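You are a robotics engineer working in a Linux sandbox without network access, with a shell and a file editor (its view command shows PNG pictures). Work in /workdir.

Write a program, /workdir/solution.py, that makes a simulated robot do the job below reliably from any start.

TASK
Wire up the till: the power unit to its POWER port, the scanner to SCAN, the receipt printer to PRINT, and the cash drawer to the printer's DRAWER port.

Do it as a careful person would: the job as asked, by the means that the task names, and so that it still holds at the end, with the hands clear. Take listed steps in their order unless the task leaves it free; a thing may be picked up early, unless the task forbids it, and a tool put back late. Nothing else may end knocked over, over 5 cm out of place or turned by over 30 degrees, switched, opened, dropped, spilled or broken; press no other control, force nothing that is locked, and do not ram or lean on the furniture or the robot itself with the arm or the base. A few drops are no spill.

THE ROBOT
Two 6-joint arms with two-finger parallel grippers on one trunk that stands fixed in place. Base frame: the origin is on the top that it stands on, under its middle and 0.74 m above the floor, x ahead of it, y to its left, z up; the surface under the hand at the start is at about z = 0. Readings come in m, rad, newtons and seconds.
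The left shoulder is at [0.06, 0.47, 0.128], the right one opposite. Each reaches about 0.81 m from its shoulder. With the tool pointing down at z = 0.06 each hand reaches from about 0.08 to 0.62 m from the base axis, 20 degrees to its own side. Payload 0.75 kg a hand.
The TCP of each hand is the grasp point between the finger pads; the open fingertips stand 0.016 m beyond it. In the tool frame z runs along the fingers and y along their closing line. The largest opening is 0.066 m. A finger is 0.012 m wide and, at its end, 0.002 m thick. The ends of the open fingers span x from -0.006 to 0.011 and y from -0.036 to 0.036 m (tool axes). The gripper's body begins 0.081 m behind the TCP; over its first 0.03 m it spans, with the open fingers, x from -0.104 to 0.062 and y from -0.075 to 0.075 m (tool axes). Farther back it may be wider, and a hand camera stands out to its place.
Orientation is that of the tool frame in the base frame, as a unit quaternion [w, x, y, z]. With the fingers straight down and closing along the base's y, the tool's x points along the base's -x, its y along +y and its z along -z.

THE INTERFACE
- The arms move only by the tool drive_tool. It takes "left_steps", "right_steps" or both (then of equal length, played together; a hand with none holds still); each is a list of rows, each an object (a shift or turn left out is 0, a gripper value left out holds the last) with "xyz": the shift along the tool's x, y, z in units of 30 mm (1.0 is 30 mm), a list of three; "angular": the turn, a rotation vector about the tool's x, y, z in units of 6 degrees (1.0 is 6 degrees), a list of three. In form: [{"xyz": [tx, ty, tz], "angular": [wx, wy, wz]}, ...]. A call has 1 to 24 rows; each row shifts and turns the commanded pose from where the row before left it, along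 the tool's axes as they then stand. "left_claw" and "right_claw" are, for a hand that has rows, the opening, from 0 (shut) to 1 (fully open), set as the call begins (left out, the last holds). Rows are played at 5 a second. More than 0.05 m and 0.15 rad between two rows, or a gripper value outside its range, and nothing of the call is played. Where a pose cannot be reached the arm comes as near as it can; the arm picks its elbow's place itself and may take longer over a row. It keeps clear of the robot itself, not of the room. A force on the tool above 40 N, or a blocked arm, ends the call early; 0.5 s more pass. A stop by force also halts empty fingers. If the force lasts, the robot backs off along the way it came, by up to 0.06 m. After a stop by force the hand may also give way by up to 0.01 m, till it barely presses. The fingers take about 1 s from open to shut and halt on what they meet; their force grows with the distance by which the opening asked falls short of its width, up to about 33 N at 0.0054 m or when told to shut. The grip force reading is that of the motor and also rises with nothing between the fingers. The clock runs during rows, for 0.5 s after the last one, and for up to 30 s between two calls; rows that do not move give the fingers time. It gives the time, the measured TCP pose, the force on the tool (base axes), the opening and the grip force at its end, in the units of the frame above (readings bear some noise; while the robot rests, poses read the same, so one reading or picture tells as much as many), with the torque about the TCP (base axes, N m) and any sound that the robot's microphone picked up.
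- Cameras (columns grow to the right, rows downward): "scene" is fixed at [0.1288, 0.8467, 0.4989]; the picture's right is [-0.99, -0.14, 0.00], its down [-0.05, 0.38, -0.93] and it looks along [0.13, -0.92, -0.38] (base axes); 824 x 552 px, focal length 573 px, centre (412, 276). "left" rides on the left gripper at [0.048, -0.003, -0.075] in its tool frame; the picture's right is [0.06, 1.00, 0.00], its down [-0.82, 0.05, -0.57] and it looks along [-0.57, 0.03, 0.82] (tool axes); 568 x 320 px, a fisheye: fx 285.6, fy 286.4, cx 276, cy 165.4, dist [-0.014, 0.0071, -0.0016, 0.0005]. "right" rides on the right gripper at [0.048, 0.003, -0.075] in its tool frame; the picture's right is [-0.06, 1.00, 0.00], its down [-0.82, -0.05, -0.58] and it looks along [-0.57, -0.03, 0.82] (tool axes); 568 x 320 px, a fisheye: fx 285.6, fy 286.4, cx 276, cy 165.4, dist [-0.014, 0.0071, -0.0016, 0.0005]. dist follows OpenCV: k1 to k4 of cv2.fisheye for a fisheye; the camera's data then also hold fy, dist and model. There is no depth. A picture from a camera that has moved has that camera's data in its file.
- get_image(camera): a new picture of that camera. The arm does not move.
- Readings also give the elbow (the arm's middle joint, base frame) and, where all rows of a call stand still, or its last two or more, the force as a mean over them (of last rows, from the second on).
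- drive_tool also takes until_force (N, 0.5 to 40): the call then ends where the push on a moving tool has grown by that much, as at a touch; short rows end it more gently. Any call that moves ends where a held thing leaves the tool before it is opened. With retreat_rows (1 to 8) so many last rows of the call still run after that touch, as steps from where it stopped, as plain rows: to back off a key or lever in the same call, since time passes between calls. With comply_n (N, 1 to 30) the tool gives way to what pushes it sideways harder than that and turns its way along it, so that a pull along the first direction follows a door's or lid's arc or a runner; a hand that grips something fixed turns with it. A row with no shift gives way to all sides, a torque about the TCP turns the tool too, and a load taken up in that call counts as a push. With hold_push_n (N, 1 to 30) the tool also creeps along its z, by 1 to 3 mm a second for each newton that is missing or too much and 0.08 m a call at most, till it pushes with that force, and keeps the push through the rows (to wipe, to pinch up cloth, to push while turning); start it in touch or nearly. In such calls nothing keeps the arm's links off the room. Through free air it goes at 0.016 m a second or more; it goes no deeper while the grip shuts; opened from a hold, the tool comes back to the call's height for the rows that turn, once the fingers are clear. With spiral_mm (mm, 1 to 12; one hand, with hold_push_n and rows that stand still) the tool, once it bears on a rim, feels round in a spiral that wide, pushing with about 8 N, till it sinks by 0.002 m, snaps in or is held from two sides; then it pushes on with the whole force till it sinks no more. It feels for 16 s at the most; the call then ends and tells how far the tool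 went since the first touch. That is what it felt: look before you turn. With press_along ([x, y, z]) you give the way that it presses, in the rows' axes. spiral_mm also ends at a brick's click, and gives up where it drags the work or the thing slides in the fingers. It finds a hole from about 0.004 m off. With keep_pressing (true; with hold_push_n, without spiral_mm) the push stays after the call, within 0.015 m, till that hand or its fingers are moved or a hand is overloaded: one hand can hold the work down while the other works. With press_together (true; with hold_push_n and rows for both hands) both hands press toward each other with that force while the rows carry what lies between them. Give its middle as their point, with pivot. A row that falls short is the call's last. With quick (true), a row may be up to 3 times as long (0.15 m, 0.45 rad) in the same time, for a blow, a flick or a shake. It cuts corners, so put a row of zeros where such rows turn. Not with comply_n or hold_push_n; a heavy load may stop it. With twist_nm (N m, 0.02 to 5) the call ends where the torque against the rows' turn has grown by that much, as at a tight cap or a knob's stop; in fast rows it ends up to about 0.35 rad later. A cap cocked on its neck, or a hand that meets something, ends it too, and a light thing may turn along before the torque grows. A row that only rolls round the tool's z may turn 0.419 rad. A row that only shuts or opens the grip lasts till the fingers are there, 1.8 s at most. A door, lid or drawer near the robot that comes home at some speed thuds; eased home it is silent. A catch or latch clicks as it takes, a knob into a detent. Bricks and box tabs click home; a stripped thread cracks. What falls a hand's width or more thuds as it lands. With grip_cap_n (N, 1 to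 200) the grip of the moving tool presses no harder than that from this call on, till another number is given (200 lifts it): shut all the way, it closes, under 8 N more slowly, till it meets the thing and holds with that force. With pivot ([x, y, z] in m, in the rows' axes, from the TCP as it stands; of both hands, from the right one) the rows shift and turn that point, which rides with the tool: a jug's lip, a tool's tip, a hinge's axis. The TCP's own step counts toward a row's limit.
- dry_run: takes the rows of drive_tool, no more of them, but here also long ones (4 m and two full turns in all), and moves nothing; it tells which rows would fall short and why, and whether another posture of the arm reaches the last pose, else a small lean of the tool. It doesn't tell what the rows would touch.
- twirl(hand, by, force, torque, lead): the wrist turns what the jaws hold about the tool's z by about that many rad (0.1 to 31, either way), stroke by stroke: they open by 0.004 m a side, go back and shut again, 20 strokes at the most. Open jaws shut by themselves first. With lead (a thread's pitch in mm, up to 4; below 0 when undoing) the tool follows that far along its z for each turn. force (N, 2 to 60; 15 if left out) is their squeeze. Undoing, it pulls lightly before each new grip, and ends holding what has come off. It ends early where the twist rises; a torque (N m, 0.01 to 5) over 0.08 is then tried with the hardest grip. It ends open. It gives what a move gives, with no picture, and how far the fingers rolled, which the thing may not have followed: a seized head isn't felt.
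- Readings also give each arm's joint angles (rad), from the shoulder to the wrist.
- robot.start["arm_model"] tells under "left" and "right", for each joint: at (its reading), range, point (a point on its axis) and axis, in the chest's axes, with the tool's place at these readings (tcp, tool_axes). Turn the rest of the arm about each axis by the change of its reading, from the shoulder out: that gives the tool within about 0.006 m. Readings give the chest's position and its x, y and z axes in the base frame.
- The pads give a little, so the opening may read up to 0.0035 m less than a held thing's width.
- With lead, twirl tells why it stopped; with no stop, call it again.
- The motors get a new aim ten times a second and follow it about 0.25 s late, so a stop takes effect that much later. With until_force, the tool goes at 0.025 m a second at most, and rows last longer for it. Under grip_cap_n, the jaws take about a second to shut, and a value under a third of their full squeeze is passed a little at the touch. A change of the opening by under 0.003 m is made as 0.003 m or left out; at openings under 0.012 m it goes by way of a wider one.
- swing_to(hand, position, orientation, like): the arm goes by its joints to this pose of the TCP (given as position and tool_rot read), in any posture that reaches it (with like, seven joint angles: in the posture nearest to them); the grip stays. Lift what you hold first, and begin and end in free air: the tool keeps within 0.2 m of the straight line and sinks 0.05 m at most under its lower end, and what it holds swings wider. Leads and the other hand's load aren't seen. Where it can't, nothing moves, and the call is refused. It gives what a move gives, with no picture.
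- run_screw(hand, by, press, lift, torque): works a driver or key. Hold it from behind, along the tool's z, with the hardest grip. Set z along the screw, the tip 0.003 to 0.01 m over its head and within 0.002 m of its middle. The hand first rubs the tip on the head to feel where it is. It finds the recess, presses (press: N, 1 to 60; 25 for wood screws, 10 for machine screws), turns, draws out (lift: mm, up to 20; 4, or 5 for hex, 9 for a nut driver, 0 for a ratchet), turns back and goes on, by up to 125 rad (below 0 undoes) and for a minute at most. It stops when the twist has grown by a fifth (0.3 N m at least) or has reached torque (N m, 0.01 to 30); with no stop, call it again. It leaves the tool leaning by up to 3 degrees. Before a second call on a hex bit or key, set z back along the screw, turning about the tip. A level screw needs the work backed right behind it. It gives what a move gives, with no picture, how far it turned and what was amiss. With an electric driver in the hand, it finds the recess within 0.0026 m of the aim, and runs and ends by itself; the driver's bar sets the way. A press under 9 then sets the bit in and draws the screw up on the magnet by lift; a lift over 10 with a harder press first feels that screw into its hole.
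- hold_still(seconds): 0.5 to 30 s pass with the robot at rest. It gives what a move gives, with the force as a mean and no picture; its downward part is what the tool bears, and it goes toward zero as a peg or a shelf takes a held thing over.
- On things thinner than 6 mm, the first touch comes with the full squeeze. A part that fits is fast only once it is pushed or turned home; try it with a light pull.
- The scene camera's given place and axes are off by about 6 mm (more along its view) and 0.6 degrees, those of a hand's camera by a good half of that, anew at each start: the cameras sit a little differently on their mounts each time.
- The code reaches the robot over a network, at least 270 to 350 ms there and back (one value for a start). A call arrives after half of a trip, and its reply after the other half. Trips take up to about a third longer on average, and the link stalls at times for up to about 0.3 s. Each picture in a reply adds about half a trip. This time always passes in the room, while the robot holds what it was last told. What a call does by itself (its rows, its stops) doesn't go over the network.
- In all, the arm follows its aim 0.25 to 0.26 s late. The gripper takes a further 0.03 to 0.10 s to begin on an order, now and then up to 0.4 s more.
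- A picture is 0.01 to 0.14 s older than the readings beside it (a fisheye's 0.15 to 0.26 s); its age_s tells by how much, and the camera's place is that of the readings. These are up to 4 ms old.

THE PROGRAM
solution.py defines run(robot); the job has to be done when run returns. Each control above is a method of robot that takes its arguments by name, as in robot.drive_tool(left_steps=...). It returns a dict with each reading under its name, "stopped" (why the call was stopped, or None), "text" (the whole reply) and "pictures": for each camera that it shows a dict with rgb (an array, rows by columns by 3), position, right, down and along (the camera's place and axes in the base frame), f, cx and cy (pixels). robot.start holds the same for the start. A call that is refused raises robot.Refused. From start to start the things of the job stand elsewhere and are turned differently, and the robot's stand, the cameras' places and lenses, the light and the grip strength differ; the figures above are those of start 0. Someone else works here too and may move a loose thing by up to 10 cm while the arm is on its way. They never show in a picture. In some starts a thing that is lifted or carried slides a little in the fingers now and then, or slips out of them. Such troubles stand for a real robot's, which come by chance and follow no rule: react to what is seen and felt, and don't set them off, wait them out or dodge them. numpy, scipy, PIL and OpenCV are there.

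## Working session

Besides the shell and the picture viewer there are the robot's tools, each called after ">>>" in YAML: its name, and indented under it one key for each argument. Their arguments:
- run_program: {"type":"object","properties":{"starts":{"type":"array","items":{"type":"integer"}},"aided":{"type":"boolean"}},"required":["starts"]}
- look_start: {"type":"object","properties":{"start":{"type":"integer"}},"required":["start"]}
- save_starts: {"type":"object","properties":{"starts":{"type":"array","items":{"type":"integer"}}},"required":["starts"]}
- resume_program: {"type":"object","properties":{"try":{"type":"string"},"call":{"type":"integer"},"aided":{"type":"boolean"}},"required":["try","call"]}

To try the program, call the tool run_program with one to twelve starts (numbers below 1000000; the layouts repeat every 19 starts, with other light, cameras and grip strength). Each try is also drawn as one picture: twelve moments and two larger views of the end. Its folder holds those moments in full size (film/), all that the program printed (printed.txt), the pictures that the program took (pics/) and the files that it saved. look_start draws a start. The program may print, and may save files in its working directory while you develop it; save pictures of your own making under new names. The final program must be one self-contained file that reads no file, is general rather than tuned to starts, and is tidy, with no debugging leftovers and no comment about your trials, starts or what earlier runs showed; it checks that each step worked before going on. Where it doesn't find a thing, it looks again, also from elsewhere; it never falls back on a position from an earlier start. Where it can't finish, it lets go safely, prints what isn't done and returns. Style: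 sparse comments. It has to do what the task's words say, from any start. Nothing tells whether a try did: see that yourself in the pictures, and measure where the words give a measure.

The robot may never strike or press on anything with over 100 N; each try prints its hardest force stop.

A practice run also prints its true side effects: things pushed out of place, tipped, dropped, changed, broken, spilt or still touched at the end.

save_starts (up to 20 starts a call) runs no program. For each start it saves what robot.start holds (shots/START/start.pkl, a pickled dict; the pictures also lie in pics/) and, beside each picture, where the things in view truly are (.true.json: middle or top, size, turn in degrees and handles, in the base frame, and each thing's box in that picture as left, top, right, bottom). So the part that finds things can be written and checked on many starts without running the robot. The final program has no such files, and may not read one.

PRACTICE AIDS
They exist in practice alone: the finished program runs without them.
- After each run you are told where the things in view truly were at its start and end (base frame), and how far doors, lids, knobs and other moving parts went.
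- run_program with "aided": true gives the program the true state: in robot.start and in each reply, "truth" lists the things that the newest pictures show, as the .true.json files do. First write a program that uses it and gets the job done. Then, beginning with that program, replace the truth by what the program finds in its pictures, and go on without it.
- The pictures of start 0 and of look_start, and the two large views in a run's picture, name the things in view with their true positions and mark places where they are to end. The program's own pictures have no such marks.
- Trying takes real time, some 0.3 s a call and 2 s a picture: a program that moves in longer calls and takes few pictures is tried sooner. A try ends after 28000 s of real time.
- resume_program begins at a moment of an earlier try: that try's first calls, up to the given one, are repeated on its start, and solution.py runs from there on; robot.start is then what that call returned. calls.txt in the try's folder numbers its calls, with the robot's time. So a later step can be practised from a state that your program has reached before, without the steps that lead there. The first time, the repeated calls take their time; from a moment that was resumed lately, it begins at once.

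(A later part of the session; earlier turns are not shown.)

```bash
cd /workdir; cat src/c_plug.py src/d_arm.py
```

```text
# ---------------------------------------------------------------- plugs
# Plug frame: origin in the middle of the body, x towards the tip, z up.
BODY, ROUNDING = np.array([0.030, 0.017, 0.015]), 0.003
TIP = {'red': 0.010, 'blue': 0.010, 'black': 0.010, 'yellow': 0.014}
LYING = BODY[2] / 2
HULL = np.array([np.array(corner) * (BODY / 2 - ROUNDING + ROUNDING * (rot(2, a) @ rot(1, -b))[:, 0])
                 for corner in itertools.product((1, -1), repeat=3)
                 for a, b in itertools.product(np.linspace(0, np.pi / 2, 5), repeat=2)])


def likeness(rgb, colour):
    """From 0 to 1, in a picture balanced so that the counter is grey at 170."""
    r, g, b = np.moveaxis(rgb + 4.0, -1, 0)
    total = r + g + b
    if colour == 'red':
        return np.clip(((r - np.maximum(g, b)) / total - 0.05) / 0.13, 0, 1)
    if colour == 'yellow':
        return np.clip(((np.minimum(r, g) - b) / total - 0.06) / 0.11, 0, 1)
    if colour == 'blue':
        return np.clip(((b - r) / total - 0.09) / 0.13, 0, 1)
    return np.clip(np.log(480 / total) / 1.5, 0, 1) * np.clip(2.5 - np.ptp(rgb, axis=-1) / (total / 3 + 30) / 0.2, 0, 1)


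def finger_outline(side, gap):
    """Corners of a finger as the hand's camera sees it, in tool axes."""
    corners = np.array([(-22.4, 5.3, -45), (-0.6, -0.7, 15), (9.5, -0.6, 15), (20.9, 25.3, -42)]) / 1000
    return (corners + [0, gap / 2, 0]) * [1, side, 1]


def finger_mask(pic, camera_in_tool, gap):
    mask = np.zeros(pic['gray'].shape, 'u1')
    for side in (1, -1):
        root = np.array([(0.036, gap / 2 + 0.032, -0.045), (0.04, 0.1, -0.06), (-0.04, 0.1, -0.1)]) * [1, side, 1]
        corners = np.vstack([finger_outline(side, gap), root])
        border = np.vstack([np.linspace(a, b, 12) for a, b in zip(corners, np.roll(corners, 1, 0))])
        cv2.fillPoly(mask, [project(pic, apply(inv(camera_in_tool), border)).round().astype('i4')], 1)
    return cv2.dilate(mask, np.ones((5, 5), 'u1'))


def with_normals(pic, M, points, tangents):
    uv = project(pic, apply(M, points))
    t = project(pic, apply(M, points + 0.05 * tangents)) - uv
    return uv, t[:, ::-1] * [1, -1] / (norm(t, axis=1, keepdims=True) + 1e-12)


def plug_outline(pic, M, step=0.0012):
    """Points on the silhouette of a plug at M in the camera's frame, their pixels and outward normals."""
    distance = norm(M[:3, 3])
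    view = M[:3, 3] / distance
    across = np.cross([0, 1, 0], view)
    X = apply(M, HULL)
    flat = X @ np.c_[across, np.cross(view, across)] / norm(across) / (X @ view)[:, None] * distance
    ring = cv2.convexHull(flat.astype('f4'), returnPoints=False)[:, 0]
    ring = np.r_[ring, ring[0]]
    length = np.r_[0, np.cumsum(norm(np.diff(flat[ring], axis=0), axis=1))]
    before, points, after = (np.stack([np.interp((np.arange(0, length[-1], step) + d) % length[-1], length, v)
                                       for v in HULL[ring].T], -1) for d in (-step / 3, 0, step / 3))
    uv, normals = with_normals(pic, M, points, after - before)
    normals *= np.sign(((uv - uv.mean(0)) * normals).sum(1))[:, None]
    stem = project(pic, apply(M, np.outer(np.linspace(-0.014, -0.045, 14), [1, 0, 0])))
    keep = norm(uv[:, None] - stem, axis=-1).min(1) > 0.0048 * pic['f'] / distance
    keep &= (sample(pic['free'], uv[None], cv2.INTER_NEAREST)[0] > 0)
    return points[keep], uv[keep], normals[keep]


def find_edges(image, uv, normals, reach, colour):
    """Where the colour ends along each normal, and how surely."""
    t = np.arange(-reach - 3, reach + 3.01, 0.5)
    along = normals[:, ::-1] * [-1, 1]
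    profile = sum(sample(image, (uv + k * along)[:, None] + t[:, None] * normals[:, None]) for k in (-1, 0, 1)) / 3
    like = likeness(profile, colour)
    score = (norm(profile[:, 8:-4] - profile[:, 4:-8], axis=-1) * like[:, 2:-10]
             * np.clip(like[:, 2:-10] - like[:, 10:-2], 0, 1) * np.exp(-0.5 * (t[6:-6] / (reach + 1)) ** 2))
    i, k = np.arange(len(uv)), score.argmax(1)
    window = profile[i[:, None], k[:, None] + np.arange(2, 11)]
    step = window[:, 0] - window[:, -1]
    contrast = norm(step, axis=1)
    inside = np.clip(np.einsum('nkc,nc->nk', window - window[:, -1:], step) / (contrast[:, None] ** 2 + 1e-6), 0, 1)
    edges = uv + (t[k + 2] + 0.5 * (inside.sum(1) - 0.5))[:, None] * normals
    return edges, (score[i, k] > 5) * np.clip(contrast / 50, 0, 1)


def fit_outline(pic, guess, sigma, outline, colour, reaches):
    """Moves a thing (pose in the camera's frame) onto its edges: (pose, length of the outline that fits, share)."""
    prior, v = np.array(sigma, float) ** -2, np.zeros(6)
    for reach in reaches:
        points, uv, normals = outline(pic, guess @ from_vector(v))
        if len(points) < 8:
            return guess, 0, 0.0
        edges, sure = find_edges(pic['balanced'], uv, normals, reach, colour)

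        def misses(v):
            return ((project(pic, apply(guess @ from_vector(v), points)) - edges) * normals).sum(1)

        for _ in range(3):
            r, J = jacobian(misses, v)
            w = sure / (1 + (r / (0.3 * reach)) ** 2) ** 2 / (0.4 * reach) ** 2
            v = v - np.linalg.solve(J.T * w @ J + np.diag(prior), J.T * w @ r + prior * v)
    good = (abs(misses(v)) < 1) & (sure > 0.2)
    return guess @ from_vector(v), int(good.sum()), good.mean()


def from_above(pic, xs, ys, z):
    """Pixels of a level grid, and which of them the camera sees well."""
    X, Y = np.meshgrid(xs, ys, indexing='ij')
    points = np.stack([X, Y, np.full_like(X, z)], -1)
    uv = project(pic, apply(inv(pic['camera']), points))
    distance = norm(points - pic['camera'][:3, 3], axis=-1)
    return uv, (sample(pic['free'], uv, cv2.INTER_NEAREST) > 0) & (distance < min(0.5, 2.6 * pic['camera'][2, 3]))


def stem_contrast(pic, like, M):
    """How clearly the strain relief stands out behind a plug at M; None if it is hidden."""
    X = inv(pic['camera']) @ M
    axis = apply(X, np.outer(np.linspace(-0.020, -0.030, 8), [1, 0, 0]))
    across = np.cross(X[:3, 0], X[:3, 3])
    uv = project(pic, axis + np.array([0, -0.0058, 0.0058])[:, None, None] * across / norm(across))
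    seen = sample(pic['free'], uv, cv2.INTER_NEAREST).all(0)
    middle, left, right = sample(like, uv)[:, seen]
    return np.mean(middle - 0.7 * np.minimum(left, right) - 0.3 * np.maximum(left, right)) if seen.sum() > 2 else None


def best_heading(pic, like, place):
    """The lying plug near `place` whose body and strain relief cover the colour best: (overlap, pose)."""
    to_camera = inv(pic['camera'])
    centre = apply(to_camera, place)
    pixel = norm(centre) / pic['f']
    half = int(0.036 / pixel)
    corner = project(pic, centre).round() - half
    grid = corner + np.stack(np.meshgrid(*[np.arange(2 * half + 1)] * 2), -1)
    seen, free = sample(like, grid, cv2.INTER_NEAREST), sample(pic['free'], grid, cv2.INTER_NEAREST)
    tries = []
    for angle in np.radians(np.arange(0, 360, 10)):
        M = frame(rot(2, angle), place)
        body, stem = np.zeros((2,) + seen.shape, 'u1')
        hull, line = ((16 * (project(pic, apply(to_camera @ M, p)) - corner)).astype('i4')
                      for p in (HULL[::6], [(-0.016, 0, 0), (-0.030, 0, 0)]))
        cv2.fillConvexPoly(body, cv2.convexHull(hull), 1, 8, 4)
        cv2.polylines(stem, [line], False, 1, max(1, round(0.004 / pixel)), 8, 4)
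        wide = int(0.004 / pixel) * 2 + 1
        rim = cv2.dilate(body, np.ones((wide, wide), 'u1')) > (body | stem)
        inside, tail, outside = (np.sum(seen * free * part) / (np.sum(free * part) + 3) for part in (body, stem > body, rim))
        tries.append((inside + 0.4 * tail - outside, M))
    return max(tries, key=lambda t: t[0])


def fit_lying(pic, colour, guess):
    """The pose of a plug lying about at `guess`, and the share of its outline that fits."""
    sigma = (0.006, 0.002, 0.006, 0.03, 0.25, 0.05) if is_rolled(guess) else (0.006, 0.006, 0.002, 0.03, 0.05, 0.25)
    M, count, share = fit_outline(pic, inv(pic['camera']) @ guess, sigma, plug_outline, colour, (5, 3, 2, 2))
    return pic['camera'] @ M, share * min(1, count / 35)


def is_rolled(M):
    return abs(M[2, 1]) > abs(M[2, 2])


def level_pose(M, rolled):
    """A plug that lies flat or on its side, with the place and heading of M."""
    return frame(rot(2, np.radians(heading(M))) @ rot(0, np.pi / 2 * rolled), (*M[:2, 3], BODY[2 - rolled] / 2))


def find_plugs(pic, colour, front):
    """The plugs of a colour that lie in view before the devices: (pose, quality)."""
    xs, ys = np.arange(-0.06, front, 0.0015), np.arange(-0.6, 0.6, 0.0015)
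    like = likeness(pic['balanced'], colour).astype('f4')
    uv, seen = from_above(pic, xs, ys, LYING)
    plugs = []
    for level in (0.75, 0.6, 0.42) if colour == 'black' else (0.5,):
        depth = 0.0015 * cv2.distanceTransform(((sample(like, uv) > level) & seen).astype('u1'), cv2.DIST_L2, 5)
        count, labels, stats, middles = cv2.connectedComponentsWithStats((depth > 0.0058).astype('u1'))
        for k in range(1, count):
            place = np.array([xs[0] + 0.0015 * middles[k, 1], ys[0] + 0.0015 * middles[k, 0], LYING])
            if stats[k, 2:4].max() > 34 or depth[labels == k].max() > 0.018 or any(norm(M[:3, 3] - place) < 0.012 for M, _ in plugs):
                continue
            overlap, guess = best_heading(pic, like, place)
            if overlap < 0.4:
                continue
            M, share = fit_lying(pic, colour, guess)
            if share < 0.15:
                continue
            M = max(M, M @ frame(rot(2, np.pi)), key=lambda P: stem_contrast(pic, like, P) or 0.2)
            fits = [fit_lying(pic, colour, level_pose(M, rolled)) for rolled in (False, True)]
            M, share = max(fits, key=lambda fit: fit[1] - 0.12 * is_rolled(fit[0]))
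            stem = stem_contrast(pic, like, M)
            note('cand', M, overlap, share, stem, fits)
            if share > 0.58 and (stem or 0) > 0.28:
                plugs.append((M, share))
    return plugs

# ---------------------------------------------------------------- the arms
UPPER_ARM, FOREARM, HAND = np.array([0.05955, 0, 0.3]), 0.3, 0.1997
JOINT_LOW = np.array([-3.0, -1.75, 0.5, -2.95, 0.2, -2.98])
JOINT_HIGH = np.array([3.0, 1.18, 3.03, 2.95, 2.13, 2.98])
STIFFNESS = np.array([65, 250, 200, 70, 100, 50.0])
ERROR_SPREAD = np.array([15, 10, 10, 50, 20, 60, 3.5, 3.5, 3.5, 4, 4, 4]) / 1000
OPEN = 0.066

# Outline of the hand in tool axes (mm); the fingers' y is counted from their inner face.
FINGER = np.array([(-4, 2, 16), (8, 2, 16), (-11, 8, 0), (14, 8, 0), (-17, 14, -15), (20, 14, -15),
                   (-24, 20, -28), (26, 20, -28), (0, 22, -30), (-30, 26, -42), (32, 26, -42), (0, 27, -45),
                   (-22, 28, -60), (22, 28, -60)]) / 1000
PALM = np.array([(x, y, z) for y in range(-76, 77, 19) for x, z in ((-30, -100), (30, -100))]
                + [(x, y, -78) for y in range(-68, 69, 17) for x in (-20, 20)]
                + [(x, y, z) for y in (-22, 0, 22) for x, z in ((-112, -122), (-104, -108), (-95, -95), (-62, -110))]
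                + [(55, 0, -75), (63, 0, -87)]) / 1000


class Arm:
    """Kinematics of one arm, with what has been learnt of its errors."""

    def __init__(self, name, start):
        self.name = name
        self.side = 1 if name == 'right' else -1
        self.shoulder = np.array([0.06, -0.47 * self.side, 0.128])
        self.errors = np.zeros(12)
        self.read(start)
        self.aim = self.q.copy()
        self.slack = np.zeros(6)
        self.mount = inv(self.forward(self.q)) @ camera_pose(start['pictures'][name])
        self.eye = None
        self.held = None

    def read(self, reply):
        R = Rotation.from_quat(np.roll(reply[self.name + '_tool_rot'], -1)).as_matrix()
        self.q = self.inverse(frame(R, reply[self.name + '_position']))
        if self.q is None:
            self.q = np.delete(reply[self.name + '_joint angles'], 2)
        self.force = np.array(reply[self.name + '_ft_force'])
        self.gap = reply[self.name + '_finger_gap']

    def links(self, q):
        upper = rot(2, self.side * q[0]) @ rot(1, q[1])
        fore = upper @ rot(1, q[2])
        elbow = self.shoulder + upper @ UPPER_ARM
        wrist = elbow + FOREARM * fore[:, 2]
        R = fore @ rot(2, self.side * q[3]) @ rot(1, q[4]) @ rot(2, self.side * q[5])
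        return frame(R, wrist + HAND * R[:, 2]), wrist, elbow, self.shoulder + UPPER_ARM[2] * upper[:, 2]

    def forward(self, q):
        return self.links(q)[0]

    def inverse(self, M):
        w = M[:3, 3] - HAND * M[:3, 2] - self.shoulder
        r, d, upper = np.hypot(w[0], w[1]), norm(w), norm(UPPER_ARM)
        cosine = (upper ** 2 + d ** 2 - FOREARM ** 2) / (2 * upper * d)
        if abs(cosine) > 1:
            return None
        azimuth, a = np.arctan2(w[1], w[0]), np.arctan2(r, w[2]) - np.arccos(cosine)
        lift = a - np.arctan2(UPPER_ARM[0], UPPER_ARM[2])
        fore = np.arctan2(r - upper * np.sin(a), w[2] - upper * np.cos(a))
        W = (rot(2, azimuth) @ rot(1, fore)).T @ M[:3, :3]
        return np.array([self.side * azimuth, lift, fore - lift, self.side * np.arctan2(W[1, 2], W[0, 2]),
                         np.arccos(np.clip(W[2, 2], -1, 1)), self.side * np.arctan2(W[2, 1], -W[2, 0])])

    def tool(self, q=None):
        """Where the tool truly is, now or at other joint readings."""
        return self.forward((self.q if q is None else q) + self.errors[:6])

    def camera(self, q, errors):
        return self.forward(q + errors[:6]) @ self.mount @ from_vector(errors[6:])

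    def camera_in_tool(self):
        return self.mount @ from_vector(self.errors[6:])

    def rates(self, q):
        """The tool's shift and turn in base axes for each joint."""
        back = frame(self.forward(q)[:3, :3].T)
        return jacobian(lambda v: to_vector(self.forward(v) @ back), q)[1]

    def sticking(self):
        """How far each joint's aim can run ahead before the joint follows."""
        return np.array([4, 2 + 20 * norm((self.links(self.q)[1] - self.shoulder)[:2]), 7, 2.5, 2.2, 4]) / 1000

    def joints_for(self, M):
        """The joint readings that truly put the tool at M, or None."""
        q = self.inverse(M)
        if q is not None:
            q = q - self.errors[:6]
            if np.all(q > JOINT_LOW) and np.all(q < JOINT_HIGH):
                return q
        return None

    def line(self, start, goal, step):
        """Joint readings along a straight move of the tool, or None."""
        a, b = tool_numbers(start), tool_numbers(goal)
        count = int(max(norm(b[:3] - a[:3]) / step, norm(b[3:] - a[3:]) / (220 * step))) + 1
        path = [self.joints_for(tool_pose(*n)) for n in np.linspace(a, b, count + 1)]
        if any(q is None for q in path) or abs(np.diff(path, axis=0)).max() > 0.6:
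            return None
        return path[1:]

    def swing(self, a, b):
        """Joint readings evenly between a and b, close enough to be rows."""
        poses = [self.forward(q) for q in np.linspace(a, b, 7)]
        steps = np.array([to_vector(inv(A) @ B) for A, B in zip(poses, poses[1:])])
        count = int(6 * max(norm(steps[:, :3], axis=1).max() / 0.035, norm(steps[:, 3:], axis=1).max() / 0.13)) + 1
        return list(np.linspace(a, b, count + 1)[1:])

    def rows(self, start, path):
        poses = [self.forward(q) for q in [start] + list(path)]
        steps = [to_vector(inv(A) @ B) for A, B in zip(poses, poses[1:])]
        return [{'xyz': list(v[:3] / 0.03), 'angular': list(v[3:] / np.radians(6))} for v in steps]

    def shape(self, q, gap):
        """Balls that cover the arm: centres and radii. The hand's outline comes first."""
        M, wrist, elbow, top = self.links(q + self.errors[:6])
        finger = FINGER + [0, gap / 2, 0]
        hand = apply(M, np.vstack([finger, finger * [1, -1, 1], PALM]))
        fore = np.vstack([apply(M, [(0, 0, -0.125), (0, 0, -0.165)]), np.linspace(wrist, elbow, 7)])
        across = 0.045 * rot(2, self.side * q[0])[:, 1]
        beam = [top + across, top - across, elbow + across, elbow - across]
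        return np.vstack([hand, fore, beam]), np.r_[np.zeros(len(hand)), np.full(len(fore), 0.037), np.full(4, 0.013)]
```

```bash
cd /workdir; cat src/e_rig.py
```

```text
# ---------------------------------------------------------------- moving and looking
# What stands on the counter, in the row frame (mm): x from, x to, y from, y to, height.
FURNITURE = np.array([
    (0, 130, 270, 350, 82), (0, 100, 153, 237, 80), (14, 90, 163, 227, 168),
    (0, 250, -110, 110, 78), (95, 250, -135, 135, 335),
    (0, 180, -275, -145, 96), (15, 160, -267, -153, 118), (0, 300, -498, -312, 92),
    (65, 400, 345, 700, 330), (-400, 400, 505, 800, 90), (-900, 900, -900, -660, 2000)]) / 1000
MAST = np.array([(0, 0, 0), (-0.27, 0, 0.5)])
PARKED = {'left': (0.23, 0.42, 0.24, -20), 'right': (0.30, -0.45, 0.22, 0)}
# Views of the faces for learning an arm's errors: row x and y, height, yaw, tilt, lean.
SURVEY = {
    'left': [(-0.10, -0.06, 0.08, -25, 25, 10), (-0.10, 0, 0.08, 25, 40, 0), (-0.12, 0, 0.10, 65, 25, 0),
             (-0.09, 0.195, 0.08, 15, 35, -15), (-0.07, 0.29, 0.08, 0, 22, 0), (-0.12, 0.15, 0.10, -65, 25, 0)],
    'right': [(-0.10, -0.03, 0.08, 25, 40, 0), (-0.12, -0.2, 0.10, 65, 25, 0), (-0.08, -0.177, 0.07, 0, 35, 15),
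              (-0.06, -0.34, 0.07, 0, 35, 0), (-0.10, -0.243, 0.08, -20, 25, -15), (-0.12, -0.2, 0.10, -65, 25, 0)]}


class Trouble(Exception):
    """A step did not work."""


class Rig:
    """Both arms in front of the devices: safe moves, pictures, and calibration."""

    def __init__(self, robot):
        self.robot = robot
        self.left, self.right = self.arms = Arm('left', robot.start), Arm('right', robot.start)
        self.row = shift(0.28, 0.075, PORT_HEIGHT)
        self.views = []
        self.whites = {}

    def port(self, name):
        return self.row @ shift(y=PORTS[name][0] / 1000)

    def clearance(self, arm, q, gap):
        """The arm's distance from the furniture, the hand's height, and its distance from the robot's body."""
        centres, radii = arm.shape(q, gap)
        x, y, _ = apply(inv(self.row), centres).T[:, :, None]
        x0, x1, y0, y1, top = FURNITURE.T
        out = np.stack([np.maximum(x0 - x, x - x1), np.maximum(y0 - y, y - y1), centres[:, 2:] - top])
        room = (norm(np.maximum(out, 0), axis=0) + np.minimum(out.max(0), 0)).min(1) - radii
        hand = centres[radii == 0]
        base = norm(hand - np.minimum(arm.shoulder, hand * [0, 0, 1] + [9, 9, 0]), axis=1).min() - 0.085
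        mast = norm(centres - np.outer(np.clip(centres @ MAST[1] / (MAST[1] @ MAST[1]), 0, 1), MAST[1]), axis=1) - radii
        return np.array([room.min(), hand[:, 2].min(), min(base, mast.min() - 0.03)])

    def is_clear(self, arm, path, gap, room, floor):
        return path is not None and all(np.all(self.clearance(arm, q, gap) > (room, floor, 0)) for q in path)

    def accepts(self, arm, path):
        """Whether the robot itself would take this path; it is asked only near its own body."""
        if min(self.clearance(arm, q, OPEN)[2] for q in path) > 0.06:
            return True
        path = arm.swing(arm.aim, path[0]) + list(path)
        path = [path[round(i)] for i in np.linspace(len(path) - 1, 0, min(len(path), 24))[::-1]]
        try:
            return 'fall short' not in self.robot.dry_run(**{arm.name + '_steps': arm.rows(arm.aim, path)})['text']
        except self.robot.Refused:
            return False

    def play(self, arm, aims, gap=None, rest=1):
        """Sends the arm through these joint aims."""
        aims = [q for a, b in zip([arm.aim] + aims, aims) for q in arm.swing(a, b)] + [(aims or [arm.aim])[-1]] * rest
        for i in range(0, len(aims), 24):
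            order = {arm.name + '_steps': arm.rows(arm.aim, aims[i:i + 24])}
            if gap is not None:
                order[arm.name + '_claw'] = gap / OPEN
            try:
                reply = self.robot.drive_tool(**order)
            except self.robot.Refused as refusal:
                raise Trouble(f'a move was refused: {refusal}')
            band = arm.sticking()
            for q in aims[i:i + 24]:
                arm.slack, arm.aim = np.clip(arm.slack + q - arm.aim, -band, band), q
            for each in self.arms:
                each.read(reply)
            if reply['stopped'] or 'out of reach' in reply['text']:
                for each in self.arms if reply['stopped'] else [arm]:
                    each.aim, each.slack = each.q.copy(), np.zeros(6)
                raise Trouble(reply['stopped'] or 'a pose was out of reach')

    def glide(self, arm, goal, step=0.008):
        """A short straight move that allows for the joints' sticking."""
        path = arm.line(arm.tool(), goal, step)
        if path is None:
            raise Trouble('a pose was out of reach')
        change = path[-1] - arm.q
        loosen = (arm.sticking() * np.sign(change) - arm.slack) * np.clip(abs(change) / 0.012, 0, 1)
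        self.play(arm, [arm.aim + loosen + q - arm.q for q in path])

    def creep(self, arm, step, run_up=0.0):
        """Shifts the aim slowly; a run-up from behind first takes up the joints' sticking."""
        M = arm.forward(arm.aim)
        if run_up:
            poses = [shift(*step) @ shift(-run_up * part) @ M for part in (1, 1, 0.72, 0.5, 0.32, 0.18, 0.09, 0.04, 0)]
        else:
            poses = [shift(*step * part) @ M for part in (0.45, 0.75, 0.92, 1)]
        aims = [arm.inverse(P) for P in poses]
        if any(q is None for q in aims):
            raise Trouble('a pose was out of reach')
        self.play(arm, aims, rest=0)

    def route(self, arm, goal, gap=OPEN):
        """The legs of a free move to the tool pose `goal`, or None."""
        def escapes(q):
            found = [(0, [q])]
            for x, z in ((0, 0.05), (-0.05, 0.05), (0, 0.12), (-0.07, 0.12), (0, 0.2)):
                via = arm.joints_for(shift(x, 0, z) @ arm.tool(q))
                if via is not None and abs(via - q).max() < 1.5:
                    found.append((np.hypot(x, z), [q, via]))
            return found

        end = arm.joints_for(goal)
        if end is None or not self.is_clear(arm, [end], gap, 0.004, 0.005):
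            return None
        least = np.minimum(self.clearance(arm, arm.aim, gap), self.clearance(arm, end, gap)) - 0.002
        least = np.minimum(least, (0.018, 0.05, 0.01))
        hub = arm.joints_for(tool_pose(0.24, -0.14 * arm.side, 0.16, 30 * arm.side, 10))
        choices = [(a + b + c, up + middle + down[::-1]) for a, up in escapes(arm.aim) for b, down in escapes(end)
                   for c, middle in ((0, []), (0.3, [hub]))]
        asked = 0
        for _, stops in sorted(choices, key=lambda choice: choice[0]):
            legs = [arm.swing(a, b) for a, b in zip(stops, stops[1:])]
            if all(np.all(self.clearance(arm, q, gap) > least) for leg in legs for q in leg):
                if self.accepts(arm, sum(legs, [])):
                    return legs
                asked += 1
                if asked == 3:
                    break
        return None

    def travel(self, arm, goal, gap=OPEN):
        """Parks the other arm and makes a free move if there is a way."""
        self.park(self.left if arm is self.right else self.right)
        legs = self.route(arm, goal, max(gap, arm.gap))
        for leg in legs or []:
            self.play(arm, leg, gap, rest=leg is legs[-1])
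        if legs and abs(arm.gap - gap) > 0.002:
            self.play(arm, [], gap, rest=3)
        return legs is not None

    def park(self, arm):
        goal = tool_pose(*PARKED[arm.name])
        if norm(arm.tool()[:3, 3] - goal[:3, 3]) > 0.04:
            for leg in self.route(arm, goal) or []:
                self.play(arm, leg, rest=0)

    def look(self, arm):
        pic = dict(self.robot.get_image(camera=arm.name)['pictures'][arm.name])
        q = arm.inverse(camera_pose(pic) @ inv(arm.mount))
        pic['q'] = arm.q if q is None else q
        pic['camera'] = arm.camera(pic['q'], arm.errors)
        pic['gray'] = pic['rgb'][..., :2].astype('f4').mean(-1)
        pic['free'] = 1 - finger_mask(pic, arm.camera_in_tool(), arm.gap)
        uv, seen = from_above(pic, np.arange(0.05, self.row[0, 3] - 0.01, 0.005), np.arange(-0.45, 0.45, 0.005), 0)
        counter = sample(pic['rgb'], uv)[seen].astype('f4')
        if len(counter) > 200:
            self.whites[arm] = np.median(counter[counter.sum(1) >= np.median(counter.sum(1))], 0)
        white = self.whites.get(arm, np.percentile(pic['rgb'], 85, axis=(0, 1)))
        pic['balanced'] = blur(pic['rgb'] * (170 / white).astype('f4'), 0.6)
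        return pic

    def learn(self, arm=None, pic=None, fit=None):
        """Adds a view of the faces, and fits the row's place and the arms' errors to all views."""
        if fit:
            spread = 2 * inv(fit[1] + np.diag(np.repeat([0.02, 0.06], 3) ** -2.0))
            spread += np.diag(np.repeat([0.0007, 0.003], 3) ** 2)
            self.views.append((arm, pic['q'], fit[0], np.linalg.cholesky(inv(spread)).T))

        def unpack(v):
            return frame(rot(2, v[3]), v[:3]), {self.left: v[4:16], self.right: v[16:]}

        def misses(v):
            row, errors = unpack(v)
            out = [weight @ to_vector(inv(row @ seen) @ a.camera(q, errors[a])) for a, q, seen, weight in self.views]
            out += [(errors[a][6:9] - a.eye) / 0.0007 for a in self.arms if a.eye is not None]
            out.append((v - np.r_[0.35, 0.05, PORT_HEIGHT, np.zeros(25)]) / np.r_[1, 1, 0.0005, 0.005, ERROR_SPREAD, ERROR_SPREAD])
            return np.concatenate(out)

        v, n = np.r_[self.row[:3, 3], np.radians(heading(self.row)), self.left.errors, self.right.errors], 6 * len(self.views)
        for turn in range(6):
            r, J = jacobian(misses, v)
            w = np.ones(len(r))
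            if turn > 1:
                w[:n] = np.repeat((1 + (r[:n].reshape(-1, 6) ** 2).sum(1) / 25) ** -0.5, 6)
            v = v - np.linalg.lstsq(J * w[:, None], r * w, rcond=None)[0]
        note('learn', (r[:n].reshape(-1, 6) ** 2).sum(1).round(), v[:4] * 1000)
        self.row, errors = unpack(v)
        for each in self.arms:
            each.errors = errors[each]

    def find_eye(self, arm, pics):
        """Measures where the camera sits against the open fingers, which stay dark in all pictures."""
        brightest = np.sort([pic['balanced'].mean(-1) for pic in pics], 0)[-2 if len(pics) > 5 else -1]
        points, tangents = [], []
        for side in (1, -1):
            corners = finger_outline(side, OPEN)
            for k, span in enumerate(((0.62, 0.97, 14), (0.15, 0.85, 8), (0.04, 0.3, 14))):
                points += list(corners[k] + np.outer(np.linspace(*span), corners[k + 1] - corners[k]))
                tangents += [side * (corners[k + 1] - corners[k])] * span[2]
        points, tangents = np.array(points), np.array(tangents)
        M, _, share = fit_outline(dict(pics[0], balanced=np.dstack([brightest] * 3)), inv(arm.mount),
                                  (0.004, 0.004, 0.004, 0.002, 0.002, 0.002),
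                                  lambda pic, M: (points, *with_normals(pic, M, points, tangents)), 'black', (24, 12, 6, 3, 2))
        if share > 0.7:
            arm.eye = to_vector(inv(arm.mount) @ inv(M))[:3]
            self.learn()

    def calibrate(self, arm):
        """Finds the till with this arm's camera, then learns the arm's errors from several views."""
        for y, z, yaw in ((0.08, 0.14, 5), (0.02, 0.12, 0), (0.13, 0.12, 0), (0.05, 0.17, 15), (-0.05, 0.13, 10)):
            if self.travel(arm, tool_pose(0.2, y - 0.04 * arm.side, z, yaw * arm.side, 25)):
                pic = self.look(arm)
                fit = search_till(pic, pic['camera'])
                if fit and fit[2] >= 18:
                    break
        else:
            raise Trouble('the till was not found')
        self.learn(arm, pic, fit)
        pics = [pic]
        for x, y, z, *angles in SURVEY[arm.name]:
            if self.travel(arm, tool_pose(self.row[0, 3] + x, self.row[1, 3] + y, z, *angles)):
                pics.append(self.look(arm))
                fit = locate_camera(pics[-1], inv(self.row) @ pics[-1]['camera'], 20, (0.02, 0.06))
                if fit and fit[2] >= 14:
                    self.learn(arm, pics[-1], fit)
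        self.find_eye(arm, pics)
```

```bash
cd /workdir; cat src/f_job.py
```

```text
# ---------------------------------------------------------------- the job
LEADS = (('red', 'OUT', 'POWER'), ('blue', 'SCANNER', 'SCAN'), ('black', 'PRINTER', 'PRINT'), ('yellow', 'LOCK', 'DRAWER'))
PINCH = np.array([0.004, 0, 0.011])
TETHER = 0.38


def grasp_pose(plug, along, skew, tilt, lean, gap, height):
    """The tool pinching a lying plug `along` from its middle, with the fingertips `height` over its underside."""
    M = tool_pose(0, 0, 0, heading(plug) + skew, tilt, lean)
    lowest = apply(M, [(0.0105, side * (gap / 2 + 0.001), 0.016) for side in (1, -1)])[:, 2].min()
    place = apply(plug, (along, 0, 0))
    z = max(place[2] - LYING, 0) + height - lowest
    M[:3, 3] = *(place - apply(M, PINCH))[:2], z
    return M


def squared(held):
    """A plug's pose in the tool once the pads have lined it up."""
    x = held[:3, 0] * [1, 0, 1]
    x /= norm(x)
    return frame(np.c_[x, (0, 1, 0), np.cross(x, (0, 1, 0))], held[:3, 3] * [1, 0, 1])


class Job(Rig):

    def __init__(self, robot):
        super().__init__(robot)
        self.seated = {}
        self.pictures = []
        self.failures = []
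        self.random = np.random.default_rng(0)

    def seat(self, port, colour, depth=None):
        """The pose of a plug whose tip is `depth` inside a port, or fully home."""
        return self.port(port) @ shift(-BODY[0] / 2 + (0 if depth is None else depth - TIP[colour]))

    # ---- finding

    def scan(self, arm, colour):
        """Takes a picture and returns the loose plugs of a colour in it."""
        pic = self.look(arm)
        for port, each in self.seated.items():
            X = apply(inv(pic['camera']) @ self.seat(port, each), 1.25 * HULL[::6])
            if X[:, 2].min() > 0.02:
                cv2.fillConvexPoly(pic['free'], cv2.convexHull(project(pic, X).astype('i4')), 0)
        self.pictures.append(pic)
        return [M for M, _ in find_plugs(pic, colour, self.row[0, 3] - 0.003)]

    def search(self, colour, y, wanted):
        """Looks over the counter, beginning round y, until so many loose plugs of a colour are seen."""
        front, plugs = self.row[0, 3], []
        views = [(front - 0.10, y, 0.22, 0), (front - 0.2, y, 0.22, 0), (front - 0.10, y - 0.15, 0.2, 0),
                 (front - 0.10, y + 0.15, 0.2, 0), (0.1, y, 0.22, 0)]
        views += [(x, across, 0.17, yaw) for across in sorted(np.arange(-0.4, 0.45, 0.16), key=lambda v: abs(v - y))
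                  for x, yaw in ((front - 0.08, 90 * np.sign(-across)), (0.16, 0), (front - 0.06, 0))]
        for x, across, z, yaw in views:
            across = np.clip(across, -0.36, 0.36) + self.random.uniform(-0.01, 0.01)
            arms = self.arms if across > 0 else self.arms[::-1]
            arm = next((a for a in arms for tilt, drop in ((0, 0), (0, 0.06), (15, 0.08))
                        if self.travel(a, tool_pose(x, across, z - drop, yaw, tilt))), None)
            if arm:
                for M in self.scan(arm, colour):
                    plugs = [P for P in plugs if norm(P[:3, 3] - M[:3, 3]) > 0.016] + [M]
            if len(plugs) >= wanted:
                break
        return plugs

    def inspect(self, arm, colour, plug):
        """Looks at a plug from close above and returns its pose."""
        for tilt, turn, distance in sorted(itertools.product((0, 15, 30), (0, 20, -20, 45, -45, 90, -90), (0.09, 0.12)),
                                           key=lambda v: v[0] / 15 + abs(v[1]) / 25 + v[2] * 20):
            if self.travel(arm, tool_pose(*plug[:3, 3], heading(plug) + turn, tilt) @ shift(z=-distance)):
                break
        else:
            raise Trouble('no close look at the plug')
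        found = min(self.scan(arm, colour), key=lambda M: norm(M[:3, 3] - plug[:3, 3]), default=None)
        if found is None or norm(found[:3, 3] - plug[:3, 3]) > 0.13:
            raise Trouble('the plug is not where it was seen')
        return found

    def crowding(self, plug, colour):
        """A function that tells how much of some points is covered by leads other than this plug."""
        layers = []
        for pic in self.pictures[-4:]:
            to_camera = inv(pic['camera'])
            own = np.zeros_like(pic['free'])
            for part in (1.15 * HULL[::6], HULL[::6] * (0.9, 0.5, 0.6) + (-0.028, 0, -0.001), HULL[::6] * (0.6, 0.8, 0.7) + (0.022, 0, 0)):
                X = apply(to_camera @ plug, part)
                if X[:, 2].min() > 0.02:
                    cv2.fillConvexPoly(own, cv2.convexHull(project(pic, X).round().astype('i4')), 1)
            cover = [likeness(pic['balanced'], c) * (1 - own * (c in (colour, 'black'))) for c in TIP]
            layers.append((pic, to_camera, np.max(cover, 0).astype('f4')))

        def covered(points):
            result = np.full(len(points), 0.1)
            for pic, to_camera, cover in layers:
                uv = project(pic, apply(to_camera, points))[None]
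                seen = sample(pic['free'], uv, cv2.INTER_NEAREST)[0] > 0
                result[seen] = sample(cover, uv)[0, seen]
            return result.mean()

        return covered

    # ---- planning

    def port_path(self, arm, colour, port, held):
        """The arm's joints in front of a port and at it, if it can put a plug in that it holds so."""
        path = [arm.joints_for(self.seat(port, colour, depth) @ inv(held)) for depth in (-0.012, TIP[colour])]
        if all(q is not None for q in path) and self.is_clear(arm, path, 0.028, 0.005, 0.005):
            return path
        return None

    def grasps(self, arm, colour, plug, port, covered=None):
        """Ways to take a plug, best first: (cost, tool pose, opening). With no port, just to move it."""
        alongs = (0, 0.005, -0.006) if port else (0, 0.007, -0.009, -0.021)
        tilts = (32, 24, 40, 16) if port else (20, 35, 5)
        skews = (0, 12, -12, 24, -24) + (() if port else (38, -38))
        choices = []
        for along, skew in itertools.product(alongs, skews):
            width = 0.027 + 0.0003 * abs(skew)
            beside = between = 0
            if covered:
                x, y = (v.ravel() for v in np.meshgrid(np.linspace(-0.009, 0.007, 9), np.linspace(-1, 1, 9)))
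                M = plug @ frame(rot(2, np.radians(skew)), (along, 0, 0))
                between = covered(apply(M, np.c_[1.5 * x + 0.004, 0.007 * y, 0 * x + 0.008]))
                beside = max(covered(apply(M, np.c_[x, side * (width / 2 + 0.005 * y), 0 * x - 0.003])) for side in (1, -1))
            for tilt, lean in itertools.product(tilts, (0, 8, -8, 16, -16, 24, -24)):
                M = grasp_pose(plug, along, skew, tilt, lean, width, 0.0042 if beside > 0.1 else 0.002)
                cost = abs(along) * 120 + abs(skew) / 14 + abs(lean) / 8 + abs(tilt - tilts[0]) / 12 + 5 * beside + 40 * between
                cost += sum(2 / (1 + (norm(to_vector(inv(F) @ M) / np.repeat((0.008, 0.2), 3))) ** 2) for F in self.failures)
                choices.append((cost, M, width))
        for cost, M, width in sorted(choices, key=lambda choice: choice[0]):
            path = [arm.joints_for(P) for P in (M @ shift(z=-0.045), M @ shift(z=-0.02), M, shift(z=0.03) @ M)]
            if any(q is None for q in path) or not self.is_clear(arm, path, width, 0.004, -1):
                continue
            if port:
                goal = self.port_path(arm, colour, port, squared(inv(M) @ plug))
                if goal is None or abs(goal[0][5] - path[2][5]) > 3.6:
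                    continue
                path += goal
            yield cost, M, width, path

    def best_grasp(self, arm, colour, plug, port, covered=None):
        for grasp in itertools.islice(self.grasps(arm, colour, plug, port, covered), 0, 25):
            if self.accepts(arm, grasp[3]):
                return grasp[:3]
        return np.inf, None, None

    # ---- handling

    def pick(self, arm, colour, plug, grasp, width):
        """Takes a lying plug and lifts it a little."""
        if not self.travel(arm, grasp @ shift(z=-0.045), width):
            raise Trouble('no way to the plug')
        seen, share = fit_lying(self.look(arm), colour, plug)
        moved = to_vector(inv(plug) @ seen)
        note('hover', moved * 1000, share)
        if share < 0.4 or norm(moved[:2]) > 0.007 or abs(moved[5]) > 0.2:
            raise Trouble('the plug has moved')
        self.failures.append(grasp)
        grasp = shift(*(seen - plug)[:2, 3]) @ grasp
        self.glide(arm, grasp @ shift(z=-0.024))
        self.glide(arm, grasp @ shift(z=-0.009))
        for _ in range(2):
            self.creep(arm, (grasp - arm.tool())[:3, 3])
            note('descent', (arm.tool() - grasp)[:3, 3] * 1000, arm.force)
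            if arm.tool()[2, 3] - grasp[2, 3] < 0.001:
                break
        if norm((arm.tool() - grasp)[:3, 3]) > 0.005:
            raise Trouble('the fingers did not get down')
        self.pictures = []
        arm.held = squared(inv(arm.tool()) @ seen)
        self.play(arm, [], 0, rest=5)
        note('gap', arm.gap)
        if not 0.003 < arm.gap < 0.0175:
            raise Trouble('the fingers did not close on the plug alone')
        self.glide(arm, shift(z=0.02) @ arm.tool())

    def refit_held(self, arm, colour, pic, sigma, reaches):
        """Measures how the plug sits in the fingers."""
        eye = arm.camera_in_tool()
        M, count, share = fit_outline(pic, inv(eye) @ arm.held, sigma, plug_outline, colour, reaches)
        note('held', to_vector(inv(arm.held) @ eye @ M) * 1000, count, share, arm.gap)
        if arm.gap < 0.012 or count < 10:
            raise Trouble('the plug has slipped')
        arm.held = eye @ M

    def carry(self, arm, goal):
        """Brings the held plug to the pose `goal`, low over the counter."""
        start, end = arm.tool(arm.aim), goal @ inv(arm.held)
        a, b = tool_numbers(start), tool_numbers(end)
        asked = 0
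        for back, rise in ((0.02, 0.015), (0.05, 0.015), (0, 0.015), (0.08, 0.015), (0.04, 0.04), (0, 0.04), (0.07, 0.07)):
            x, z = self.row[0, 3] - 0.04 - back, max(a[2], b[2]) + rise
            stops = [start, tool_pose(min(a[0], x), a[1], z, *a[3:]), tool_pose(min(b[0], x), b[1], z, *b[3:]), end]
            legs = [arm.line(A, B, 0.014) for A, B in zip(stops, stops[1:])]
            if all(self.is_clear(arm, leg, 0.018, room, 0) for leg, room in zip(legs, (0, 0.012, 0.004))):
                if self.accepts(arm, sum(legs, [])):
                    for leg in legs:
                        self.play(arm, leg, rest=0)
                        if arm.gap < 0.003:
                            raise Trouble('the plug has slipped out')
                    return
                asked += 1
        raise Trouble('no way to carry the plug')

    def let_go(self, arm):
        """Sets down what the hand holds, opens it and draws it back."""
        if arm.held is not None and arm.gap > 0.003:
            tip = apply(arm.tool() @ arm.held, (0.03, 0, 0))
            if tip[0] > self.row[0, 3] - 0.015:
                self.glide(arm, shift(self.row[0, 3] - 0.02 - tip[0]) @ arm.tool())
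            lowest = min(apply(arm.tool() @ arm.held, HULL)[:, 2].min(), self.clearance(arm, arm.q, arm.gap)[1])
            self.glide(arm, shift(z=0.002 - lowest) @ arm.tool())
        self.release(arm)

    def release(self, arm):
        arm.held = None
        self.pictures = []
        self.play(arm, [], 0.027, rest=3)
        for away in (arm.tool() @ shift(z=-0.045), shift(z=0.04) @ arm.tool(), shift(-0.02, 0, 0.02) @ arm.tool()):
            path = arm.line(arm.tool(), away, 0.012)
            if self.is_clear(arm, path, 0.027, min(0.003, self.clearance(arm, arm.q, 0.027)[0] - 0.001), -1):
                return self.play(arm, path)

    def tip_pose(self, arm, colour, port):
        """Sees where the held plug's tip is, in the port's frame."""
        pic = self.look(arm)
        self.refit_held(arm, colour, pic, (0.001, 0.001, 0.001, 0.004, 0.02, 0.004), (6, 4, 2, 2))
        camera = inv(self.row) @ pic['camera']
        fit = locate_camera(pic, camera, 6, (0.002, 0.005))
        if fit:
            note('face', to_vector(inv(camera) @ fit[0]) * 1000, fit[2])
            camera = fit[0]
        return inv(self.port(port)) @ self.row @ camera @ inv(arm.camera_in_tool()) @ arm.held @ shift(BODY[0] / 2 + TIP[colour])

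    def align(self, arm, colour, port, offset):
        """Brings the tip just before the hole. Returns a function that gives the tip's pose from then on."""
        def tip():
            return inv(self.port(port)) @ arm.tool() @ in_tool

        for depth in (-0.012, -0.005):
            in_tool = inv(arm.tool()) @ self.port(port) @ self.tip_pose(arm, colour, port)
            note('tip', to_vector(tip()) * 1000)
            self.glide(arm, self.port(port) @ shift(depth, *offset) @ inv(in_tool), step=0.003)
        in_tool = inv(arm.tool()) @ self.port(port) @ self.tip_pose(arm, colour, port)
        for attempt in range(6):
            note('tip', to_vector(tip()) * 1000)
            miss = np.r_[-0.001, offset] - tip()[:3, 3]
            if miss[0] < 0.002 and norm(miss[1:]) < 0.0007 + 0.0001 * attempt:
                break
            self.creep(arm, miss * (1, 0.7, 0.7), 0.02 * (miss[0] < 1.5 * norm(miss[1:])))
        return tip

    def press(self, arm, colour, port, tip, forces):
        """Pushes along the port's axis, leaning into the arm's give. Returns the depth reached."""
        aim, q, first = arm.aim, arm.q, tip()
        axes, rates = self.port(port)[:3, :3], arm.rates(arm.q)
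        lever = (self.port(port) @ first - arm.tool())[:3, 3]
        load = rates.T @ np.r_[axes[:, 0], np.cross(lever, axes[:, 0])] / STIFFNESS
        depth, side = first[0, 3], np.zeros(3)
        for force in forces:
            reach = max(depth, 0.004) - first[0, 3]
            goal = aim + np.linalg.solve(rates, np.r_[axes @ (side + (reach, 0, 0)), 0, 0, 0]) + force * load
            try:
                self.play(arm, list(np.linspace(arm.aim, goal, 3 + (force < 1))[1:]))
            except Trouble:
                note('stop', force, tip()[:3, 3] * 1000)
                return tip()[0, 3]
            now, push = tip()[:3, 3], -arm.force @ axes[:, 0]
            note('press', force, now * 1000, arm.force)
            gain, depth = now[0] - depth, now[0]
            if force < 6:
                first[1:3, 3] = now[1:]
            else:
                side[1:] -= 0.7 * (now - first[:3, 3])[1:]
            missed = force > 6 and depth < 0.0033 and gain < 0.0003
            home = depth > TIP[colour] + 0.004 or (push > 15 and depth > TIP[colour] - 0.001 and gain < 0.0007)
            if missed or home or push > 32:
                break
        self.play(arm, list(np.linspace(arm.aim, arm.q + aim - q, 3)[1:]))
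        return depth

    def insert(self, arm, colour, port):
        """Puts the held plug into a port and lets go of it."""
        self.refit_held(arm, colour, self.look(arm), (0.003, 0.0015, 0.002, 0.01, 0.06, 0.01), (10, 6, 3, 2, 2))
        self.carry(arm, self.seat(port, colour, -0.022))
        for offset in np.array([(0, 0), (0, 0), (0, 1.3), (0, -1.3), (1.3, 0), (-1.3, 0)]) / 1000:
            tip = self.align(arm, colour, port, offset)
            for forces in (range(0, 36, 5), (15, 35), (15, 42)):
                if self.press(arm, colour, port, tip, forces) < 0.0035:
                    break
                depth = self.tip_pose(arm, colour, port)[0, 3]
                note('depth', depth * 1000)
                if depth > TIP[colour] - 0.0005:
                    return self.release(arm)
            self.glide(arm, shift(-0.022 - tip()[0, 3]) @ arm.tool())
        raise Trouble('the plug did not go home')

    def is_home(self, arm, colour, port):
        """Looks from above whether a plug sits right against the face."""
        seat = self.seat(port, colour)
        for back, tilt in ((0.012, 12), (0.03, 25), (0.04, 35)):
            if self.travel(arm, shift(-back) @ tool_pose(*seat[:3, 3], 0, tilt) @ shift(z=-0.055), 0.04):
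                pic = self.look(arm)
                fit = locate_camera(pic, inv(self.row) @ pic['camera'], 6, (0.002, 0.005))
                camera = self.row @ fit[0] if fit else pic['camera']
                M, _, share = fit_outline(pic, inv(camera) @ seat, (0.005, 0.001, 0.0005, 0.01, 0.02, 0.02),
                                          plug_outline, colour, (8, 5, 3, 2))
                off = to_vector(inv(seat) @ camera @ M)
                note('home', off * 1000, share)
                if share > 0.45:
                    return off[0] > -0.0025
        return False

    def move_aside(self, arm, colour, plug, port):
        """Lays a plug down where it can be taken for its port."""
        covered = self.crowding(plug, colour)
        cost, grasp, width = self.best_grasp(arm, colour, plug, None, covered)
        if grasp is None:
            raise Trouble('the plug cannot be taken')
        held = squared(inv(grasp) @ plug)
        anchors = [self.seat(p, c)[:3, 3] for p, c in self.seated.items() if c == colour]
        patch = np.array([(x, y, -0.004) for x in np.linspace(-0.025, 0.03, 12) for y in np.linspace(-0.024, 0.024, 13)])
        spots = []
        for x, y, turn in itertools.product(np.arange(-0.09, 0.16, 0.03), np.arange(-0.18, 0.19, 0.03), (0, 25, -25)):
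            spot = frame(rot(2, np.radians(heading(plug) + turn)), (plug[0, 3] + x, plug[1, 3] + y, LYING))
            if np.hypot(x, y) > 0.04 and spot[0, 3] < self.row[0, 3] - 0.07 and all(norm(spot[:3, 3] - a) < TETHER for a in anchors):
                spots.append((10 * np.hypot(x, y) + abs(turn) / 40 + 25 * covered(apply(spot, patch)), spot))
        for _, spot in sorted(spots, key=lambda s: s[0]):
            q = arm.joints_for(spot @ inv(held))
            if q is not None and self.is_clear(arm, [q], width, 0.008, -1) and self.is_handy(colour, spot, port):
                note('aside', spot[:3, 3], heading(spot), cost)
                self.pick(arm, colour, plug, grasp, width)
                self.carry(arm, shift(z=0.012) @ spot)
                self.let_go(arm)
                return spot
        raise Trouble('there is no better place for the plug')

    def is_handy(self, colour, plug, port):
        """Whether an arm could take a plug lying so with a plain grasp and put it into the port."""
        for arm, tilt in itertools.product(self.arms, (32, 24)):
            grasp = grasp_pose(plug, 0, 0, tilt, 0, 0.027, 0.002)
            q = arm.joints_for(grasp)
            if q is not None and np.all(self.clearance(arm, q, 0.027) > (0.008, -1, 0.045)):
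                if self.port_path(arm, colour, port, squared(inv(grasp) @ plug)):
                    return True
        return False

    def connect_end(self, colour, ports, hint):
        """One attempt at one loose end of a lead. Returns the plug's new pose if it was only moved."""
        ports = sorted(ports, key=lambda p: -PORTS[p][0])
        y = np.mean([self.port(p)[1, 3] for p in ports])
        plugs = [hint] if hint is not None and len(ports) == 1 else self.search(colour, y, len(ports))
        if not plugs:
            raise Trouble(f'no loose {colour} plug was found')
        plugs.sort(key=lambda M: -M[1, 3])
        if len(plugs) >= len(ports) == 2:
            pairs = [(plugs[0], ports[0]), (plugs[-1], ports[1])]
        else:
            pairs = [(M, ports[0 if heading(M) > 0 else -1]) for M in plugs]
        options = []
        for (plug, port), arm in itertools.product(pairs, self.arms):
            covered = self.crowding(plug, colour)
            cost = next(self.grasps(arm, colour, plug, port, covered), (np.inf,))[0]
            if cost > 6:
                cost = min(cost, 6 + next(self.grasps(arm, colour, plug, None, covered), (np.inf,))[0])
            options.append((cost + 2 * norm(plug[:3, 3] - arm.shoulder), arm, plug, port))
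        note('options', [(round(c, 1), a.name, M[:2, 3].round(3).tolist(), round(heading(M)), p) for c, a, M, p in options])
        _, arm, plug, port = min(options, key=lambda option: option[0])
        plug = self.inspect(arm, colour, plug)
        cost, grasp, width = self.best_grasp(arm, colour, plug, port, self.crowding(plug, colour))
        note('grasp', colour, port, arm.name, plug[:3, 3] * 1000, heading(plug), cost, None if grasp is None else tool_numbers(grasp)[3:])
        if cost > 7:
            return self.move_aside(arm, colour, plug, port)
        self.pick(arm, colour, plug, grasp, width)
        self.insert(arm, colour, port)
        if not self.is_home(arm, colour, port):
            raise Trouble('the plug is not home')
        self.seated[port] = colour
        self.failures = []

    def connect(self, colour, *ports):
        hint = None
        for _ in range(8):
            missing = [p for p in ports if p not in self.seated]
            if not missing:
                return
            try:
                hint = self.connect_end(colour, missing, hint)
            except Trouble as trouble:
                note('TROUBLE', trouble)
                hint = None
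                self.recover()

    def recover(self):
        for arm in self.arms:
            if arm.held is not None or arm.tool()[2, 3] < 0.045:
                for step in (self.let_go, self.release):
                    try:
                        step(arm)
                        break
                    except Trouble:
                        continue


def run(robot):
    job = Job(robot)
    try:
        for arm in (job.right, job.left):
            job.calibrate(arm)
        note('calib', job.row[:3, 3] * 1000, [(a.errors * 1000).round() for a in job.arms], [a.eye for a in job.arms])
        for lead in LEADS:
            job.connect(*lead)
    except Trouble as trouble:
        print('Stopped:', trouble)
    for arm in job.arms:
        job.park(arm)
    missing = [port for _, *ports in LEADS for port in ports if port not in job.seated]
    print('Not plugged in: ' + ', '.join(missing) if missing else 'All four leads are plugged in.')
```

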